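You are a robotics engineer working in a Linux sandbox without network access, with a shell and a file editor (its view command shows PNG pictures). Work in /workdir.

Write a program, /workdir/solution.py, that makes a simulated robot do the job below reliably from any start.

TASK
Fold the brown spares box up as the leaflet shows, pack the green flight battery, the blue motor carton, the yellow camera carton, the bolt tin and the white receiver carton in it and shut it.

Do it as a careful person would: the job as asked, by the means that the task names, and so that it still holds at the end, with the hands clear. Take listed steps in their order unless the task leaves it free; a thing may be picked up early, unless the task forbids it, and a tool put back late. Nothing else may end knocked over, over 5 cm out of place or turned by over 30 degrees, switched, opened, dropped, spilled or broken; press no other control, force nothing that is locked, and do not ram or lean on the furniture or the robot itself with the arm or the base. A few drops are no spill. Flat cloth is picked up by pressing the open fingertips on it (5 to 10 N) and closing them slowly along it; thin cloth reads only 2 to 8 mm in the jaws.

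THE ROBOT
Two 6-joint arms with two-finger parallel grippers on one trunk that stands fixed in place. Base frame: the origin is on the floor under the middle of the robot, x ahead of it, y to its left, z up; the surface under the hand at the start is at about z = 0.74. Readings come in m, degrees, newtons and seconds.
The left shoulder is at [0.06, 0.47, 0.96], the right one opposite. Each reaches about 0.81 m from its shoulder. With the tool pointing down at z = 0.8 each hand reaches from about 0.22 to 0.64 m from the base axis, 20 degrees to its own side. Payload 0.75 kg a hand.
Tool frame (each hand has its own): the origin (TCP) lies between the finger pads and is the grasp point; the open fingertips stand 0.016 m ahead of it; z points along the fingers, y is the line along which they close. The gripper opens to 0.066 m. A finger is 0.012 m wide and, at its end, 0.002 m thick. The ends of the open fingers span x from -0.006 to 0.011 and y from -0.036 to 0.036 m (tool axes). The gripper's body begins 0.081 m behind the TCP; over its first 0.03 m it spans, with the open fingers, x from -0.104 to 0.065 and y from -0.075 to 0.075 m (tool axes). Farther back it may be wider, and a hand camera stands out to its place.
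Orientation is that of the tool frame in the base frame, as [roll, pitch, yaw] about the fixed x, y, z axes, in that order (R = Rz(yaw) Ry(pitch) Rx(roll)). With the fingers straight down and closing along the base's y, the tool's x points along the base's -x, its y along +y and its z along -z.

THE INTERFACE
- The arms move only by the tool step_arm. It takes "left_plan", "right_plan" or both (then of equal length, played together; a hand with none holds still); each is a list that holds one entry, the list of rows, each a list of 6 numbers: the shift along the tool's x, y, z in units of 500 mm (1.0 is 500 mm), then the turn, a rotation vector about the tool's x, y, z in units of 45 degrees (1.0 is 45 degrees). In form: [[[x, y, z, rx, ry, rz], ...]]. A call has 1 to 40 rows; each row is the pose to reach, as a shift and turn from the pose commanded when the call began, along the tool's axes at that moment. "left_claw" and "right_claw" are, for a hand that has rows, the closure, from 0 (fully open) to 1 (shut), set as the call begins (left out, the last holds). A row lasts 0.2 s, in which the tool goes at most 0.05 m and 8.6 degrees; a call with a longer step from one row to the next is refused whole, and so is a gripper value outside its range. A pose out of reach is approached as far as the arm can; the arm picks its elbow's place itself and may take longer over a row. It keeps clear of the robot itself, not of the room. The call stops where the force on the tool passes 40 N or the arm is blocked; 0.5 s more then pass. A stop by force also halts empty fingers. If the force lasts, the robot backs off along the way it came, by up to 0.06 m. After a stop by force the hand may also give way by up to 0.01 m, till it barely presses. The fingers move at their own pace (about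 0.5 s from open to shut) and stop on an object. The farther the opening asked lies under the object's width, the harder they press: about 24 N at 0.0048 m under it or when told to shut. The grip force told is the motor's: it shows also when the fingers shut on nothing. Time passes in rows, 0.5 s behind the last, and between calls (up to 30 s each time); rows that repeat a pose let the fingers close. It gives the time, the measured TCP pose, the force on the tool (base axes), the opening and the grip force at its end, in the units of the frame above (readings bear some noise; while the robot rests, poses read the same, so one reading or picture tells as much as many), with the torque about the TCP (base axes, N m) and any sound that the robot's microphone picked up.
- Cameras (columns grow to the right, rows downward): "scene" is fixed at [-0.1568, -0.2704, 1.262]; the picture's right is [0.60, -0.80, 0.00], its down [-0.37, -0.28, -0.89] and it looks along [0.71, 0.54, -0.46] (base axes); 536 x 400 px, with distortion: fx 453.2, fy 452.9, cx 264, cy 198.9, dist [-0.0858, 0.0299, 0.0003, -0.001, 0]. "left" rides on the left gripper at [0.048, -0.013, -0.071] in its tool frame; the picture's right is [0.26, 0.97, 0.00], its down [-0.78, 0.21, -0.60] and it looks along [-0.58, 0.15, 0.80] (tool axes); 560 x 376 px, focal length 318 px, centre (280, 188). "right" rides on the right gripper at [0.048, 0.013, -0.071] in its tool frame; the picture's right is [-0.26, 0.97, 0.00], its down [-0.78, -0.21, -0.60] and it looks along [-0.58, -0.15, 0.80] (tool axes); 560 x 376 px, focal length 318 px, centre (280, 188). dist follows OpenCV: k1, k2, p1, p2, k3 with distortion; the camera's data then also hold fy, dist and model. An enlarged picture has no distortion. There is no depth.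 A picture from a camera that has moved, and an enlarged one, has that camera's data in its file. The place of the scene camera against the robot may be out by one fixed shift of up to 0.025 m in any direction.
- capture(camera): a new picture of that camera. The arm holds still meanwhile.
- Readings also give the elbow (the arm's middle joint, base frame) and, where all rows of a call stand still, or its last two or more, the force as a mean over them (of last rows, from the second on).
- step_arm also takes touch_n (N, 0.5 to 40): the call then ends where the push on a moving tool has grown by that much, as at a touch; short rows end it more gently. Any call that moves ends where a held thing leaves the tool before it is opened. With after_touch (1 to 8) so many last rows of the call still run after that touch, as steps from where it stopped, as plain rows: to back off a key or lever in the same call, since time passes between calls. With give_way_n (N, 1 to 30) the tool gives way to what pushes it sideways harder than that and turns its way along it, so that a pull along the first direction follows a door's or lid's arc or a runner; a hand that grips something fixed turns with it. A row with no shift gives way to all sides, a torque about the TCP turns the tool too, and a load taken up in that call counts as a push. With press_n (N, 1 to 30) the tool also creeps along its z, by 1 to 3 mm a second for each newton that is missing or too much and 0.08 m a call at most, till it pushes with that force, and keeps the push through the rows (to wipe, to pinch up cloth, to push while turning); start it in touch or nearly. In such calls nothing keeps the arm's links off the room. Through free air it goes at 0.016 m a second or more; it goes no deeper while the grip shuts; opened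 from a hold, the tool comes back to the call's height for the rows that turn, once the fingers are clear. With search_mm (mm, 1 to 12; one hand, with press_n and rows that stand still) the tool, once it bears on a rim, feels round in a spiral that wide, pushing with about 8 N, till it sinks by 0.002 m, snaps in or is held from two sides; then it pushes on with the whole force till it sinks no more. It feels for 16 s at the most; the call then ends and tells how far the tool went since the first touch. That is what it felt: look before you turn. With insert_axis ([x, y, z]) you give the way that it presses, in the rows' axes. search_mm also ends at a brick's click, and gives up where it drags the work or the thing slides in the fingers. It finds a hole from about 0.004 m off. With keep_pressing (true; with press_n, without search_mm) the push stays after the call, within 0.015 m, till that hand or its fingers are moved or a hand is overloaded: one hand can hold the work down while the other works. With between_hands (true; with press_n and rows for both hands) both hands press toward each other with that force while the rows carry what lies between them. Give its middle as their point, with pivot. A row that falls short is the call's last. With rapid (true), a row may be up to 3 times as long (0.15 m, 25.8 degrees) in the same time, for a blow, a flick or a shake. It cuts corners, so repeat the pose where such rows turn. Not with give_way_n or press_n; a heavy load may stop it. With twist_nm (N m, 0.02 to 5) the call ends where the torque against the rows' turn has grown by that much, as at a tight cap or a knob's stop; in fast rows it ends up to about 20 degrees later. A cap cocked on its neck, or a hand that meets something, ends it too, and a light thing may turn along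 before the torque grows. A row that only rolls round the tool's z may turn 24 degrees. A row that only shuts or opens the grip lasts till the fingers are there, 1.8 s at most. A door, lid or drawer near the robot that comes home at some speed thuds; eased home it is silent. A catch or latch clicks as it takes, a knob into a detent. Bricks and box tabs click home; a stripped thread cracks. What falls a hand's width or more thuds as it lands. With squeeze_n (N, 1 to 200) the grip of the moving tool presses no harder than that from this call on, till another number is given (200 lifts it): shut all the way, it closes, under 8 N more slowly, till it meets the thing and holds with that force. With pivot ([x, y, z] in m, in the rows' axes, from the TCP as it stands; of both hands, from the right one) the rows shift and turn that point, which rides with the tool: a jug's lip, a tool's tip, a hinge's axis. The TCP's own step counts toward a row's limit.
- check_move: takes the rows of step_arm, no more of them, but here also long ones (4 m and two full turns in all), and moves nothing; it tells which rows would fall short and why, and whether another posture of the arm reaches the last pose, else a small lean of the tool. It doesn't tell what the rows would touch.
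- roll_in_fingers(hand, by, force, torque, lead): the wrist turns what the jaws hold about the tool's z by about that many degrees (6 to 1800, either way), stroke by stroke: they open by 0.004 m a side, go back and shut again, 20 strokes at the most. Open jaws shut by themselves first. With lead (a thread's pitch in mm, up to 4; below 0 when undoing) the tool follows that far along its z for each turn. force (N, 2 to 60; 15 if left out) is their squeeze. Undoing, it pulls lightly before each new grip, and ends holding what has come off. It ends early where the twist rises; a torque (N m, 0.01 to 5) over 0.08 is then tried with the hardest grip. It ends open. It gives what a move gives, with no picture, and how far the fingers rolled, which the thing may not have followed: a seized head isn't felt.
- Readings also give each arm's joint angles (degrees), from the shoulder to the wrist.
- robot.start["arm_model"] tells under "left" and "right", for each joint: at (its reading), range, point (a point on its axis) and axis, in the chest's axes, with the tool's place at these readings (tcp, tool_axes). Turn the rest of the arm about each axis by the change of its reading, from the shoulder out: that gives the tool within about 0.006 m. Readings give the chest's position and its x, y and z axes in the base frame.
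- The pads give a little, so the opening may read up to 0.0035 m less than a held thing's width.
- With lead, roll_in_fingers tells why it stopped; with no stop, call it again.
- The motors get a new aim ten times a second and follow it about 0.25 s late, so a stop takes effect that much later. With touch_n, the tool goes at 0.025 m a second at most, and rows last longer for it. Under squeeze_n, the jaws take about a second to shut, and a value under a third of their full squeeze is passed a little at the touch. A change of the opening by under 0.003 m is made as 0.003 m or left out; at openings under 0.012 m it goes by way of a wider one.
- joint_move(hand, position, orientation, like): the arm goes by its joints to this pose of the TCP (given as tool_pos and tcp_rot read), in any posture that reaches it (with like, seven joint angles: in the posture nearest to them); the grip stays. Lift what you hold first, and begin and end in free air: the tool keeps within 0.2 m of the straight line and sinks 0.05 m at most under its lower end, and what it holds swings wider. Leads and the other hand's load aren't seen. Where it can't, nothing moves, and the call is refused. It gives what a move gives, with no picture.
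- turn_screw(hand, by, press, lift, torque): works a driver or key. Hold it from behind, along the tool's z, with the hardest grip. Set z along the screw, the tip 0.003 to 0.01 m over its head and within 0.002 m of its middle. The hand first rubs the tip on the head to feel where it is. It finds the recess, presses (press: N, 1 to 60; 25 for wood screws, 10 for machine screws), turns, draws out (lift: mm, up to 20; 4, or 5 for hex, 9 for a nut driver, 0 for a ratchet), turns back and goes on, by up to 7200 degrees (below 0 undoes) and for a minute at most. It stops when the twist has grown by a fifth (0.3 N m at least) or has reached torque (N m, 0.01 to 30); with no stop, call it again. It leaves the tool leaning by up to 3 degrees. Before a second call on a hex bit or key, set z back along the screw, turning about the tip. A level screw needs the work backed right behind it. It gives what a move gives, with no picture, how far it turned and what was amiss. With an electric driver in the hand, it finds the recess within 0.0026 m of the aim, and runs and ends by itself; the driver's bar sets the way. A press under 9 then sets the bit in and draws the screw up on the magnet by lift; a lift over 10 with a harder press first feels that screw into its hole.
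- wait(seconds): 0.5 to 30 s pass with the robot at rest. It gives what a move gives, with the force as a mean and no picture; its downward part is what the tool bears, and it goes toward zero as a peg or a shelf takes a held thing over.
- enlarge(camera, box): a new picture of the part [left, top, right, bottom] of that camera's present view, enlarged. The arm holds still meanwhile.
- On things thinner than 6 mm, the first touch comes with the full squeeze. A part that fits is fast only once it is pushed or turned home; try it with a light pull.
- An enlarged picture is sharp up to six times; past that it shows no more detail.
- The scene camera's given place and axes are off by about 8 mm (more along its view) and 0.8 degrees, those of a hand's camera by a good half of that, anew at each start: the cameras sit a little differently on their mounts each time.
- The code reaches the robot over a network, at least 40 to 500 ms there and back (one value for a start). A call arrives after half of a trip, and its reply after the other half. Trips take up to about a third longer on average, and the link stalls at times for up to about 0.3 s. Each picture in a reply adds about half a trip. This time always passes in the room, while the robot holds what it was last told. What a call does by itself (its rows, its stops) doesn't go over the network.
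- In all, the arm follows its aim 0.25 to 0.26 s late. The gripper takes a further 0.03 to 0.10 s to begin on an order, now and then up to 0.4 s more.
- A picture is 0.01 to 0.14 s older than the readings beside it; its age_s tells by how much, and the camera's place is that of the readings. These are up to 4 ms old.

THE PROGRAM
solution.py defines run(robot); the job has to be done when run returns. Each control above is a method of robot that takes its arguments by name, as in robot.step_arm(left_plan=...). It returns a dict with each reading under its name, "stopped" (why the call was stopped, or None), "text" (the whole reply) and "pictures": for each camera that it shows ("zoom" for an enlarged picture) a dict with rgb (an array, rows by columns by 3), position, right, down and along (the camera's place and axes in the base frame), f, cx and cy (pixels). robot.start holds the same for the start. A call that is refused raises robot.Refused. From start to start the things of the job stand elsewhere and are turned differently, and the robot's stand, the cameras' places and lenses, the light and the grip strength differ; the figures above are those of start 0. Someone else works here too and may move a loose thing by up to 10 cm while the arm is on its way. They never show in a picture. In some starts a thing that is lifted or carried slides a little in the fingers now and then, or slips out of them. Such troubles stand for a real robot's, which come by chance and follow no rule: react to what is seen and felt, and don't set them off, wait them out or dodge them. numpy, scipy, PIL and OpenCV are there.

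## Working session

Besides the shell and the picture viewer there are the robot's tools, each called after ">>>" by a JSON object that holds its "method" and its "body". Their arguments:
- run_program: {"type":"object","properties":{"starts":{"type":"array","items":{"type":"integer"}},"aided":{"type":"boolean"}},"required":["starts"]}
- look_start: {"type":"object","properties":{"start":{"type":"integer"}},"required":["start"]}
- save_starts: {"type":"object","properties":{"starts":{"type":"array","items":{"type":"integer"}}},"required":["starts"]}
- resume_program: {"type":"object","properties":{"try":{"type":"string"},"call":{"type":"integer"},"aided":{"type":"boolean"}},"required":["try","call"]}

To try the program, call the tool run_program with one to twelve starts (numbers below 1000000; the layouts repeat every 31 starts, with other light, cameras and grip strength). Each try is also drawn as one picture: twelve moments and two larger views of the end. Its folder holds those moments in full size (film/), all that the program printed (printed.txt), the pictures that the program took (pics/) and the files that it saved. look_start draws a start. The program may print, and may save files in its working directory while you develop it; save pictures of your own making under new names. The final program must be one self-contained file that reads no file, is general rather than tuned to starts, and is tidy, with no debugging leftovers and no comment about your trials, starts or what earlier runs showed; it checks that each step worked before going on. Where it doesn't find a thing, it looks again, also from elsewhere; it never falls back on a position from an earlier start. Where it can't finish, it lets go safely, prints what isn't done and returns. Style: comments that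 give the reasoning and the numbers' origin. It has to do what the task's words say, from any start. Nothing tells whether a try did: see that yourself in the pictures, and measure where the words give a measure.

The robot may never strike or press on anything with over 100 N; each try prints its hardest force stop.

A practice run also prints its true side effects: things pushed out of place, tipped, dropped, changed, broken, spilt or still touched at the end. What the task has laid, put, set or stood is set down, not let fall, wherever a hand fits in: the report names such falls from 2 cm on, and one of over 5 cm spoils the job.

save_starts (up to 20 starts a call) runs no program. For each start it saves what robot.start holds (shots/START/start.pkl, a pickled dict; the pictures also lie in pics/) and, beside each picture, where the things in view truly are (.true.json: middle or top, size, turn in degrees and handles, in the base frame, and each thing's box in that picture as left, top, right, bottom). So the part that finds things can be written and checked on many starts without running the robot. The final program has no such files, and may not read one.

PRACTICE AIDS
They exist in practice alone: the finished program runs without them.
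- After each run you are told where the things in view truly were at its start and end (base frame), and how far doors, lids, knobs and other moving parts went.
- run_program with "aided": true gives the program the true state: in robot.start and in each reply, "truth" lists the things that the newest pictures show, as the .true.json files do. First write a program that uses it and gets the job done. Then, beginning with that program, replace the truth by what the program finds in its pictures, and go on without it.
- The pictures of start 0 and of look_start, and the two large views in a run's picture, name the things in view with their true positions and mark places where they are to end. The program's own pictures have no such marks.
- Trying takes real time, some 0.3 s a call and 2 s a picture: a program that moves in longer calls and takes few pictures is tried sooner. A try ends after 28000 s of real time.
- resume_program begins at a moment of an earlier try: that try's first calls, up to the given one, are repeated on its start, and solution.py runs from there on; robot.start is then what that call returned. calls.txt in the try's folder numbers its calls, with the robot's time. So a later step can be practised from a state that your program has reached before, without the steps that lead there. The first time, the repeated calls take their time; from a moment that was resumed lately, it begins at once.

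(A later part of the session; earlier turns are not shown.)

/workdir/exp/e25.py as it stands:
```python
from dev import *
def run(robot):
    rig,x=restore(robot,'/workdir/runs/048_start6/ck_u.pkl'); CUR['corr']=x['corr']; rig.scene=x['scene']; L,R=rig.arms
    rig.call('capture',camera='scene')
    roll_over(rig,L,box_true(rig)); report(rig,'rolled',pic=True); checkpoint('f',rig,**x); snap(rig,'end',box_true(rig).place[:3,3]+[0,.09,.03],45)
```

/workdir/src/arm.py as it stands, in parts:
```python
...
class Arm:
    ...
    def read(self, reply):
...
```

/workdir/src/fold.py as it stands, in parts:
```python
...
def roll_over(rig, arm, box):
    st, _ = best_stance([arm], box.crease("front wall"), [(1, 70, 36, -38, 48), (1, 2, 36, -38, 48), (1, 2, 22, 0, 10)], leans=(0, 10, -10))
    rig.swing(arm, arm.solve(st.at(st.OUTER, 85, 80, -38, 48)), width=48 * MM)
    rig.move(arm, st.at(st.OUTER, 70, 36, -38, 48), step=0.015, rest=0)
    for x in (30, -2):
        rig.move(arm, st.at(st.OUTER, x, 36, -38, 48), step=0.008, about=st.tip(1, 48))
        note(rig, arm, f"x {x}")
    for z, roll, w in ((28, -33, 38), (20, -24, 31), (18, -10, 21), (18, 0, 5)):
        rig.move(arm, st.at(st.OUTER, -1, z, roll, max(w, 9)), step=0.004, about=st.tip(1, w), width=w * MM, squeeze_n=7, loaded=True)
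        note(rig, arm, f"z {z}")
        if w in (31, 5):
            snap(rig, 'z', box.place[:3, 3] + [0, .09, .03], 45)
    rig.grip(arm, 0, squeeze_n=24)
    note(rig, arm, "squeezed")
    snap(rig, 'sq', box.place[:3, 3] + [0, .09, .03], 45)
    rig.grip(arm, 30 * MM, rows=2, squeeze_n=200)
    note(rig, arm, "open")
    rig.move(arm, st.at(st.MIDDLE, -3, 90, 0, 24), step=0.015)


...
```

View /workdir/m0.png

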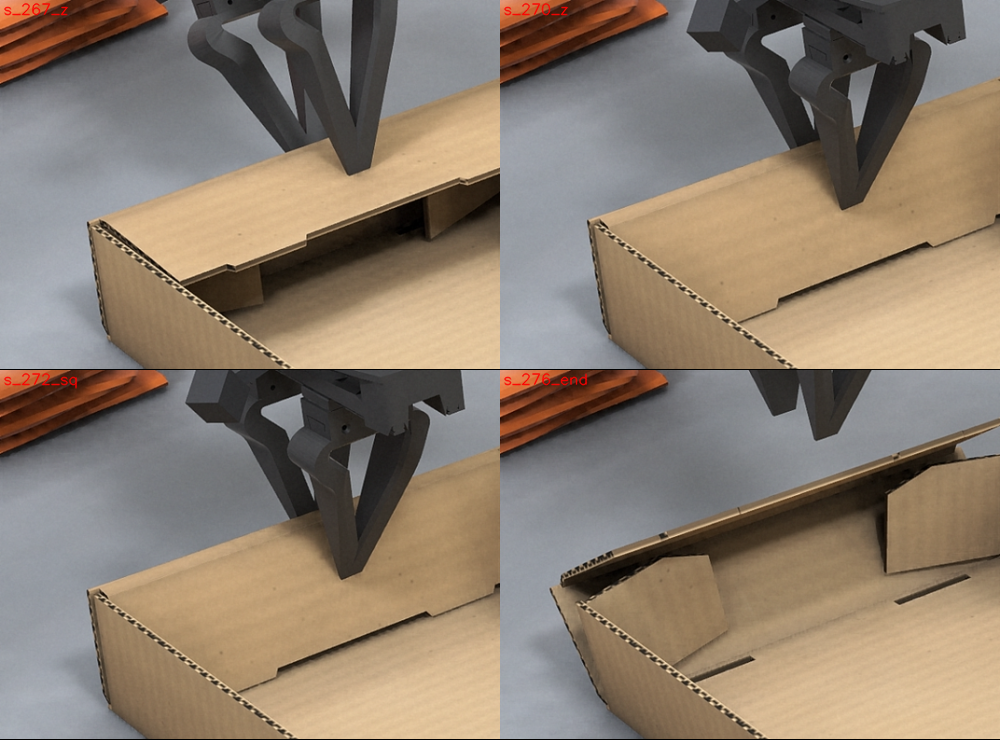

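```bash
cd /workdir && python3 - <<'E'
s=open('src/fold.py').read()
s=s.replace("((28, -33, 38), (20, -24, 31), (18, -10, 21), (18, 0, 5))","((28, -33, 38), (20, -24, 32), (14, -8, 28), (13, 3, 28), (16, -5, 5))").replace("if w in (31, 5):","if w == 5 or roll == 3:")
open('src/fold.py','w').write(s)
E
./b exp/e25.py
```

```text
(no output)
```

>>> {"method": "resume_program", "body": {"try": "048_start6", "call": 259, "aided": true}}

```text
start 6: the program crashed; ended at 452 s after 9 calls; force stops 1, the hardest at 45 N; side effects: spares box front is still touched; spares box inner is still touched; spares box flap is still touched; picture: runs/051_start6/film.png
truly, at the start (base frame, m): brown spares box middle [0.454, 0.377, 0.741], turned 167.0 degrees; green flight battery middle [0.484, -0.095, 0.76], turned -89.0 degrees; brown spares box inside top [0.454, 0.375, 0.743], turned 167.0 degrees; blue motor carton middle [0.354, -0.08, 0.759], turned -88.0 degrees; yellow camera carton middle [0.419, -0.132, 0.759], turned -97.0 degrees; bolt tin middle [0.544, -0.144, 0.756], turned -92.0 degrees; white receiver carton middle [0.59, -0.081, 0.756], turned -98.0 degrees; picking board middle [0.469, -0.107, 0.743], turned -92.0 degrees; brown spares box back wall middle [0.428, 0.263, 0.741], turned to -0.0 degrees (shut 90.0, open 0.0); video goggles middle [0.414, -0.29, 0.766], turned -90.0 degrees; brown spares box lid flap middle [0.378, 0.049, 0.741], turned to 0.0 degrees (shut 90.0, open 0.0); brown spares box lid middle [0.402, 0.154, 0.741], turned to 0.0 degrees (shut 90.0, open 0.0); brown spares box right back ear middle [0.309, 0.291, 0.741], turned to 0.0 degrees (shut 90.0, open 0.0); brown spares box left back ear middle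 [0.547, 0.236, 0.741], turned to 0.0 degrees (shut 90.0, open 0.0); brown spares box right lid wing middle [0.293, 0.176, 0.741], turned to 0.0 degrees (shut 90.0, open 0.0); brown spares box left lid wing middle [0.511, 0.125, 0.741], turned to 0.0 degrees (shut 90.0, open 0.0)
truly, at the end (base frame, m): brown spares box middle [0.429, 0.35, 0.741], turned 172.0 degrees; green flight battery middle [0.484, -0.095, 0.76], turned -89.0 degrees; brown spares box inside top [0.429, 0.348, 0.743], turned 172.0 degrees; blue motor carton middle [0.354, -0.08, 0.759], turned -88.0 degrees; yellow camera carton middle [0.419, -0.132, 0.759], turned -97.0 degrees; bolt tin middle [0.544, -0.144, 0.756], turned -92.0 degrees; white receiver carton middle [0.59, -0.081, 0.756], turned -98.0 degrees; brown spares box wall top middle [0.442, 0.439, 0.793], turned to 89.1 degrees (shut 90.0, open 0.0); brown spares box lid flap middle [0.381, 0.016, 0.741], turned to -0.0 degrees (shut 90.0, open 0.0); brown spares box inner wall middle [0.439, 0.413, 0.784], turned to 23.5 degrees (shut 90.0, open 0.0); brown spares box front wall middle [0.443, 0.442, 0.767], turned to 87.1 degrees (shut 90.0, open 0.0); brown spares box left front ear middle [0.509, 0.427, 0.768], turned to 89.4 degrees (shut 90.0, open 0.0); brown spares box lid middle [0.397, 0.123, 0.742], turned to -0.0 degrees (shut 90.0, open 0.0); brown spares box left side middle [0.525, 0.336, 0.767], turned to 88.9 degrees (shut 90.0, open 0.0); brown spares box right side middle [0.333, 0.363, 0.767], turned to 88.9 degrees (shut 90.0, open 0.0); brown spares box left lid wing middle [0.507, 0.103, 0.742], turned to 0.2 degrees (shut 90.0, open 0.0)
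truly, parts that move: brown spares box back wall turns from 90 (shut) to 0 (open) degrees: -0 at the start, -0 to -0 on the way, -0 at the end; brown spares box lid flap turns from 90 (shut) to 0 (open) degrees: 0 at the start, -0.1 to 0 on the way, -0 at the end; brown spares box lid turns from 90 (shut) to 0 (open) degrees: 0 at the start, -0.1 to 0 on the way, -0 at the end; brown spares box right back ear turns from 90 (shut) to 0 (open) degrees: 0 at the start, 0 to 0 on the way, 0 at the end; brown spares box left back ear turns from 90 (shut) to 0 (open) degrees: 0 at the start, 0 to 0 on the way, 0 at the end; brown spares box right lid wing turns from 90 (shut) to 0 (open) degrees: 0 at the start, 0 to 0.2 on the way, 0.2 at the end; brown spares box left lid wing turns from 90 (shut) to 0 (open) degrees: 0 at the start, 0 to 0.2 on the way, 0.2 at the end; brown spares box inner wall turns from 90 (shut) to 0 (open) degrees: 10.3 at the start, 9.8 to 26.6 on the way, 23.5 at the end
Traceback (most recent call last):
  File "solution.py", line 1048, in run
    roll_over(rig,L,box_true(rig)); report(rig,'rolled',pic=True); checkpoint('f',rig,**x); snap(rig,'end',box_true(rig).place[:3,3]+[0,.09,.03],45)
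    ~~~~~~~~~^^^^^^^^^^^^^^^^^^^^^
  File "solution.py", line 944, in roll_over
    rig.move(arm, st.at(st.OUTER, -1, z, roll, max(w, 9)), step=0.004, about=st.tip(1, w), width=w * MM, squeeze_n=7, loaded=True)
    ~~~~~~~~^^^^^^^^^^^^^^^^^^^^^^^^^^^^^^^^^^^^^^^^^^^^^^^^^^^^^^^^^^^^^^^^^^^^^^^^^^^^^^^^^^^^^^^^^^^^^^^^^^^^^^^^^^^^^^^^^^^^^^
  File "solution.py", line 327, in move
    return self.play({arm: self.trace(arm, poses, step, about)},
           ~~~~~~~~~^^^^^^^^^^^^^^^^^^^^^^^^^^^^^^^^^^^^^^^^^^^^
  File "solution.py", line 307, in play
    raise (Slipped if "left the tool" in stopped else Stopped)(stopped)
<run_path>.Stopped: stopped in row 4 (left hand): the force on the tool passed its limit at 45 N (the readings are from after the stop); the commanded pose is now the measured one
```

```bash
cd /workdir && W=330 ./l 2 500
```

```text
runs/051_start6
[263 442s] x 30 w=48.0 F=[10. 5. -5.] tip=[ -0.6 -103.9 53.2]: FW=59 IW=10 LFE=81 RFE=81 WT=78 box 426,350,2 172.0
[264 444s] x -2 w=48.4 F=[10. 8. -2.] tip=[ -1.8 -76.5 54.3]: FW=86 IW=10 LFE=101 LS=78 RFE=101 RS=78 WT=61 box 426,350,1 172.0
[265 446s] z 28 w=39.4 F=[7. 3. 2.] tip=[ -3.1 -75.1 46.3]: FW=92 IW=14 LFE=111 LS=84 RFE=111 RS=84 WT=68 box 426,350,1 172.0
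[266 448s] z 20 w=34.7 F=[ 0. 4. 15.] tip=[ -3.3 -76.7 42. ]: FW=91 IW=18 LFE=108 LS=90 RFE=108 RS=90 WT=79 box 426,350,1 172.0
[267 451s] z 14 w=30.4 F=[-7. 4. 34.] tip=[ -4.3 -77.3 42.6]: FW=91 IW=27 LFE=105 LS=92 RFE=105 RS=92 WT=81 box 429,349,1 172.0
 STOP 268 row 4 (left hand): the force on the tool passed its limit a
```

View /workdir/m0.png

```text
The path /workdir/m0.png does not exist. Please provide a valid path.
```

```bash
cd /workdir && ls && ls runs | tail -5 && wc -l src/*.py exp/dev.py
```

```text
an1.py
an2.py
an3.py
an4.py
b
build.py
cal1.pkl
exp
l
m1.png
parts.txt
pics
runs
sheet.py
shots
solution.py
src
start0
tools_rect.py
047_start6
048_start6
049_start6
050_start6
051_start6
  239 src/arm.py
   56 src/blank.py
   65 src/box.py
  287 src/fold.py
  124 src/kin.py
  190 src/see.py
   47 src/survey.py
   84 exp/dev.py
 1092 total
```

```bash
cd /workdir && cat src/box.py && cat src/fold.py
```

```text
from see import *
# ---------------------------------------------------------------- the box

def mirrored(half):
    return list(half) + [(-x, y) for x, y in half[::-1]]


def panel_table():
    """name: (parent, a point of the crease, the way the flat panel leaves it, outline), in mm on
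    the flat blank, from a rectified picture of it. The origin is the middle of the floor, on the
    table; y runs toward the lid."""
    table = {
        "floor": (None, (0, 0), (0, 1), mirrored([(96.5, -91.5), (96.5, 91.5)])),
        "front wall": ("floor", (0, -91.5), (0, -1), mirrored([(98.3, -142.6), (98.3, -91.5)])),
        "wall top": ("front wall", (0, -142.6), (0, -1), mirrored([(94.3, -148.9), (94.3, -142.6)])),
        "inner wall": ("wall top", (0, -148.9), (0, -1),
                       mirrored([(36, -200), (38, -203), (69, -203), (71, -200), (90.8, -200), (94, -148.9)])),
        "back wall": ("floor", (0, 91.5), (0, 1), mirrored([(96.5, 91.5), (96.5, 142.5)])),
        "lid": ("back wall", (0, 142.5), (0, 1), mirrored([(92.7, 142.5), (92.7, 315.5)])),
        "lid flap": ("lid", (0, 315.5), (0, 1), mirrored([(87, 315.5), (76, 359.6)])),
    }
    ear = [(100.3, 88), (146, 88), (146, 128), (136.5, 148), (100.3, 148)]
    wing = [(92, 149.6), (101, 151.3), (109.5, 157), (118, 167.5), (127, 182), (135, 197.5), (135, 293), (92, 309.6)]
    for name, s in (("right", 1), ("left", -1)):
        def placed(outline, t=1):
            return [(s * x, t * y) for x, y in outline][::s * t]
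        table[name + " side"] = ("floor", (s * 96.5, 0), (s, 0), placed([(96.5, -89.2), (148, -89.2), (148, 89.2), (96.5, 89.2)]))
        table[name + " front ear"] = (name + " side", (s * 123, -88), (0, -1), placed(ear, -1))
        table[name + " back ear"] = (name + " side", (s * 123, 88), (0, 1), placed(ear))
        table[name + " lid wing"] = ("lid", (s * 92, 245), (s, 0), placed(wing))
    return table


class Panel:
    def __init__(self, parent, point, outward, outline):
        self.parent, self.outline = parent, np.array(outline) * MM
        x = np.r_[outward, 0.0]
        # The crease's frame: x leaves it along the flat panel, z is up. Card bends at its middle.
        self.crease = pose(np.c_[x, np.cross(Z, x), Z], np.r_[np.array(point) * MM, CARD / 2])
        self.length = ((np.array(outline) - point) @ outward).max()

    def folded(self, angle):
        return self.crease @ pose(spin(1, -np.radians(angle))) @ inv(self.crease)


PANELS = {name: Panel(*row) for name, row in panel_table().items()}


class Box:
    """Where the box is and how far each crease is bent."""

    def __init__(self, place, angles=None):
        self.place = place
        self.angle = dict.fromkeys(PANELS, 0.0) | (angles or {})

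    def bent(self, angles):
        return Box(self.place, self.angle | angles)

    def frame(self, name):
        """Takes points of the flat blank to where they are on this panel."""
        panel = PANELS[name]
        return self.place if panel.parent is None else self.frame(panel.parent) @ panel.folded(self.angle[name])

    def crease(self, name):
        return self.frame(PANELS[name].parent) @ PANELS[name].crease
from box import *
# ---------------------------------------------------------------- folding

class Stance:
    """A hand that works across a crease: the jaws close at right angles to it.

    Places are in mm from the crease: x outward, z up. 'roll' tips the hand's top inward, about
    the crease. Free choices, made for the arm's sake: which finger is the outer one ('flip'),
    the place along the crease, and a lean about the line along which the jaws close."""

    INNER, MIDDLE, OUTER = -1, 0, 1

    def __init__(self, arm, frame, flip, lean, along=0):
        self.arm, self.frame, self.flip, self.lean, self.along = arm, frame, flip, lean, along

    def tip(self, which, width):
        """The lowest point of that fingertip; its edge is 10 mm wide."""
        return finger(which * self.flip, width * MM) + X * 5 * MM * np.clip(-self.lean / 5, -1, 1)

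    def at(self, which, x, z, roll, width):
        R = self.frame[:3, :3] @ spin(1, -np.radians(roll))
        R = tool(np.zeros(3), np.zeros(3), -R[:, 2], self.flip * R[:, 0])[:3, :3] @ spin(1, np.radians(self.lean))
        return pose(R, apply(self.frame, np.array([x, self.along, z]) * MM) - R @ self.tip(which, width))

    def where(self, which):
        """x and z of a fingertip, as the readings have it."""
        return apply(inv(self.frame) @ self.arm.now, self.tip(which, self.arm.width / MM))[::2] / MM

    def ease(self, keys):
        return ease(self.arm, [self.at(*key) for key in keys]) - abs(self.lean) / 5


def ease(arm, poses):
    """The least margin of the joints over the poses; more than 20 degrees is of no use."""
    q, least = None, 20.0
    for T in poses:
        q = arm.solve(T, q)
        if q is None:
            return -180.0
        least = min(least, arm.margin(q))
    return least


def best_stance(arms, frame, keys, places=(0,), leans=(0, 10, -10, 20, -20, 30, -30, 40, -40)):
    options = [Stance(arm, frame, flip, lean, along) for arm in arms for flip in (1, -1)
               for lean in leans for along in places]
    scores = [s.ease(keys) - abs(s.along) / 20 for s in options]
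    return options[int(np.argmax(scores))], max(scores)


def polar(r, angle, out=0.0):
    """The point r mm up a panel that stands at this angle, 'out' mm off its outer side."""
    a = np.radians(angle)
    return r * np.cos(a) + out * np.sin(a), r * np.sin(a) - out * np.cos(a)


PRESS = 17  # N on the fingertip that holds the blank down


def bear(rig, st, which, x, z, roll, width, force=PRESS):
    """Set one fingertip down at x, z and press with it. Returns where the readings have it."""
    arm, tip = st.arm, st.tip(which, width)
    arm.press, arm.drag = 0, np.zeros(3)
    path = rig.trace(arm, [st.at(which, x, z + 4, roll, width), st.at(which, x, z, roll, width)], 0.005, tip)
    rig.play({arm: path}, loaded=True, rest=0)
    arm.press, arm.press_at = force, tip
    rig.play({arm: [arm.aim]}, loaded=True, rest=0)
    return st.where(which)


class Rocker:
    """A hand whose inner fingertip pins the blank beside a crease while the hand rolls about that
    tip and the jaws move. Both jaws move alike, so the hand has to go along with them."""

    def __init__(self, rig, st, back, wide, height):
        self.rig, self.st, self.arm, self.roll = rig, st, st.arm, 0.0
        flat = height < 3
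        if st.arm.lost:
            rig.jump(st.arm, st.arm.solve(st.at(st.INNER, -back, height + 55, 0, wide), st.arm.q))
        rig.move(st.arm, st.at(st.INNER, -back, height + 18, 0, wide), st.at(st.INNER, -back, height + 8, 0, wide),
                 step=0.015, width=wide * MM, squeeze_n=200)
        x, z = -back - 0.7 * (st.where(st.INNER)[0] + back), 0.0
        if flat:  # feel the card and the table, so that the outer tip just grazes the table
            z = bear(rig, st, st.INNER, x, 0, 0, wide, 8)[1]
            table = bear(rig, st, st.OUTER, x + wide, z - 3, -5, wide, 8)[1]
            self.roll = np.degrees((table + 0.1 - z) / wide)
        self.x, self.z = bear(rig, st, st.INNER, x, z, self.roll, wide)
        note(rig, st, f"down {self.roll:.1f}")

    @property
    def width(self):
        return self.arm.width / MM

    def to(self, roll, width, shut=0.0, squeeze=7, pace=3.5, press=PRESS):
        """Roll while the jaws go to 'width'; they are told to shut by 'shut' mm more. Under 8 N
        they close 2.8 mm in a row, and they open faster than the arm can follow."""
        st, arm = self.st, self.arm
        for _ in range(2):
            n = int(max(abs(roll - self.roll) / pace, (self.width - width) / 2.8)) + 1
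            path = [arm.aim]
            for k in range(1, n + 1):
                w = width if width > self.width else self.width + (width - self.width) * k / n
                path.append(arm.solve(st.at(st.INNER, self.x, self.z, self.roll + (roll - self.roll) * k / n, w), path[-1]))
                if path[-1] is None:
                    raise Trouble(f"the {arm.side} hand cannot roll there")
            arm.press, arm.press_at = press, st.tip(st.INNER, width)
            # While the jaws squeeze, a pull inward moves their load from the pinning finger to the outer one.
            arm.drag = -st.frame[:3, 0] * (0.33 if shut else 0)
            try:
                self.rig.play({arm: path[1:]}, {arm: (width - shut) * MM}, loaded=True, rest=0, squeeze_n=squeeze)
                self.roll = roll
                break
            except Slipped:  # the panel's edge has begun to slide on the finger, as it has to
                x, z = st.where(st.OUTER) - st.where(st.INNER)
                self.roll = np.degrees(np.arctan2(z, x))
        note(self.rig, st, f"{roll:.0f}/{width:.0f}")

    def leave(self, steep):
        """Open in steps: a rolled hand that opens at once rams its lower fingertip into the table.
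        The blank stays pinned until the panel has sprung back. A steep panel needs the hand rolled
        back to get free; a low one would be dragged down by that."""
        for _ in range(5):
            width = min(self.width + min(9 / max(np.sin(np.radians(self.roll)), 0.1), 22), 66)
            self.to(min(self.roll, 74 - width) if steep else self.roll, width, squeeze=200, pace=8, press=10)
            if width > 62:
                break
        self.arm.press = 0
        self.rig.move(self.arm, self.arm.goal @ pose(p=-Z * 0.025), step=0.015, rest=0)
        note(self.rig, self.st, "left")


def sprung(angle):
    """Where a crease comes to rest after it was bent this far."""
    return 0.6 * (angle - 13)


def carried(length, back, up, roll):
    """The opening at this roll if the panel's edge sticks to the outer finger 'up' mm above the tip."""
    a = np.radians(roll)
    along, across = back * np.cos(a), back * np.sin(a) + up
    return along + np.sqrt(max(length ** 2 - across ** 2, 0))


def peel(rig, st, length):
    """Raise a flat panel: the outer fingertip grips its 3 mm cut edge and carries it round."""
    back = min(8, 59.5 - length)
    hand = Rocker(rig, st, back, min(back + length + 7, 66), 0)
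    level = hand.roll
    hand.to(level, back + length, 8, 11)
    hand.to(level + 4, hand.width, 8, 11, pace=1)
    hand.to(20, hand.width - 1, 7, 11)
    hand.to(42, hand.width - 3.5, 5, 9)
    hand.leave(False)


def bend(rig, st, length, angle, most):
    """Take a panel that stands off the table on to 'most' degrees. A low one is first carried by
    its edge, since it slides on the finger only when 50 degrees steeper than the hand's roll.
    Then the outer tip pushes it round the crease."""
    edge, height = polar(length, angle, 1.5)
    back = min(61.5 - edge, length + 4)
    hand = Rocker(rig, st, back, 66, height)
    r = 0.62 * back
    ways = [np.add(polar(r, a, 1.5), (back, -3)) for a in np.linspace(90, most, 2 + int((most - 90) / 30))]
    ways = [(np.degrees(np.arctan2(v, u)), np.hypot(u, v)) for u, v in ways]
    if angle < 55:
        hand.to(0, back + edge, 5)
        for roll in (22, 44):
            hand.to(roll, max(carried(length, back, height - 3, roll), hand.width - 10), 3)
        steeper = np.degrees(np.arcsin(min((0.7 * back + height - 3) / length, 1)))
        if steeper < 42:
            ways, most = [], 44 + steeper
        else:
            ways = [(44, back * np.sin(np.radians(most - 5)) / np.sin(np.radians(most - 49)))]
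    for roll, width in ways:
        while hand.width > width + 2:
            before = hand.width
            share = min(1, 12 / (before - width))
            hand.to(hand.roll + (roll - hand.roll) * share, before + (width - before) * share)
            if hand.width > before - 0.4 * share * (before - width):
                break
    hand.leave(most > 120)


def pin(rig, arm, point):
    """Hold the blank down at this point with both open fingertips."""
    out = unit((point - arm.chain.shoulder) * [1, 1, 0])
    options = [[tool(TIP + X * 5 * MM, point + Z * z, rot(np.cross(out, Z), lean) @ -Z, np.cross(Z, out)) for z in (0.08, 0.01, 0)]
               for lean in (10, 20, 30, 40, 50)]
    above, near, down = max(options, key=lambda poses: ease(arm, poses) - 10 * np.linalg.norm(poses[0][:2, 2]))
    rig.swing(arm, arm.solve(above), width=OPEN)
    rig.move(arm, near, step=0.02)
    rig.move(arm, down, step=0.005, rest=0)
    arm.press, arm.press_at, arm.drag = 14, TIP, np.zeros(3)
    rig.play({arm: [arm.aim]}, loaded=True)


def unpin(rig, arm):
    arm.press = 0
    rig.move(arm, shifted(arm.goal, Z * 0.01), shifted(arm.goal, Z * 0.08), step=0.015, loaded=True)


def holding(box, name, point, toward, flip, lean):
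    """The tool pose that pinches this point of a panel (mm on the flat blank), with the fingers
    pointing 'toward' along the panel and leaning in its plane."""
    along = spin(2, np.radians(lean)) @ np.r_[toward, 0.0]
    return box.frame(name) @ tool(TIP, np.r_[np.array(point) * MM, CARD / 2], along, flip * Z)


def fold_ear(rig, arm, box, name, most=160):
    """A push on an ear only slides the light blank, so the jaws take the ear and turn it."""
    side = PANELS[name].parent
    sx, sy = np.sign(PANELS[name].crease[:2, 3])
    start = box.angle[name]

    def poses(flip, lean):
        def at(ear, wall, height=130):
            return holding(box.bent({name: ear, side: wall}), name, (sx * height, sy * 128), (-sx, 0), flip, lean)
        turn = [at(a, 86) for a in np.linspace(start, most, 12)]
        back = [at(a, 86) for a in np.linspace(most, sprung(most), 6)]
        return [at(start, 84, 175), at(start, 84)], turn + back, [at(sprung(most), 86, 175)]

    score, flip, lean = max((ease(arm, sum(poses(f, a), [])) - abs(a) / 3, f, a) for f in (1, -1) for a in (0, 10, -10, 20, -20))
    if score < -5:
        raise Trouble(f"the {name} is out of reach")
    down, turn, up = poses(flip, lean)
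    rig.swing(arm, arm.solve(down[0]), width=30 * MM)
    rig.move(arm, down[1], step=0.015, rest=0)
    rig.grip(arm, 0, squeeze_n=10)
    note(rig, arm, f"held {score:.0f} {flip} {lean}")
    rig.move(arm, *turn[:12], step=0.016)
    note(rig, arm, "most")
    rig.move(arm, *turn[12:], step=0.016)
    note(rig, arm, "back")
    rig.grip(arm, 24 * MM, rows=1, squeeze_n=200)
    rig.move(arm, *up, step=0.02, rest=0)


def raise_front(rig, arm, box):
    """Take the standing inner wall and carry the front wall up by it."""
    top, inner = box.angle["wall top"], box.angle["inner wall"]

    def poses(flip, lean, most):
        def at(front, reach=184):
            angles = {"front wall": front, "inner wall": min(inner, 155 - top - front)}
            return shifted(holding(box.bent(angles), "inner wall", (0, -reach), (0, 1), flip, lean), -Z * 2 * MM * (front > start))
        start = box.angle["front wall"]
        return ([at(start, 235), at(start)], [at(a) for a in np.linspace(start, most, 8)],
                [at(a) for a in np.linspace(most, sprung(most), 4)], [at(sprung(most), 225)])

    score, *way = max((ease(arm, sum(poses(f, a, m), [])) - abs(a) / 5 + m / 2, f, a, m)
                      for f in (1, -1) for a in (0, 10, -10, 20, -20, 30, -30) for m in (85, 95))
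    down, up, back, away = poses(*way)
    rig.swing(arm, arm.solve(down[0]), width=30 * MM)
    rig.move(arm, down[1], step=0.015, rest=0)
    rig.grip(arm, 0, squeeze_n=24)
    note(rig, arm, f"held {score:.0f} {way}")
    rig.move(arm, *up, step=0.012)
    note(rig, arm, "most")
    rig.move(arm, *back, step=0.015)
    note(rig, arm, "back")
    rig.grip(arm, 24 * MM, rows=1, squeeze_n=200)
    rig.move(arm, *away, step=0.02, rest=0)


def roll_over(rig, arm, box):
    st, _ = best_stance([arm], box.crease("front wall"), [(1, 70, 36, -38, 48), (1, 2, 36, -38, 48), (1, 2, 22, 0, 10)], leans=(0, 10, -10))
    rig.swing(arm, arm.solve(st.at(st.OUTER, 85, 80, -38, 48)), width=48 * MM)
    rig.move(arm, st.at(st.OUTER, 70, 36, -38, 48), step=0.015, rest=0)
    for x in (30, -2):
        rig.move(arm, st.at(st.OUTER, x, 36, -38, 48), step=0.008, about=st.tip(1, 48))
        note(rig, arm, f"x {x}")
    for z, roll, w in ((28, -33, 38), (20, -24, 32), (14, -8, 28), (13, 3, 28), (16, -5, 5)):
        rig.move(arm, st.at(st.OUTER, -1, z, roll, max(w, 9)), step=0.004, about=st.tip(1, w), width=w * MM, squeeze_n=7, loaded=True)
        note(rig, arm, f"z {z}")
        if w == 5 or roll == 3:
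            snap(rig, 'z', box.place[:3, 3] + [0, .09, .03], 45)
    rig.grip(arm, 0, squeeze_n=24)
    note(rig, arm, "squeezed")
    snap(rig, 'sq', box.place[:3, 3] + [0, .09, .03], 45)
    rig.grip(arm, 30 * MM, rows=2, squeeze_n=200)
    note(rig, arm, "open")
    rig.move(arm, st.at(st.MIDDLE, -3, 90, 0, 24), step=0.015)


def note(*a):
    pass
```

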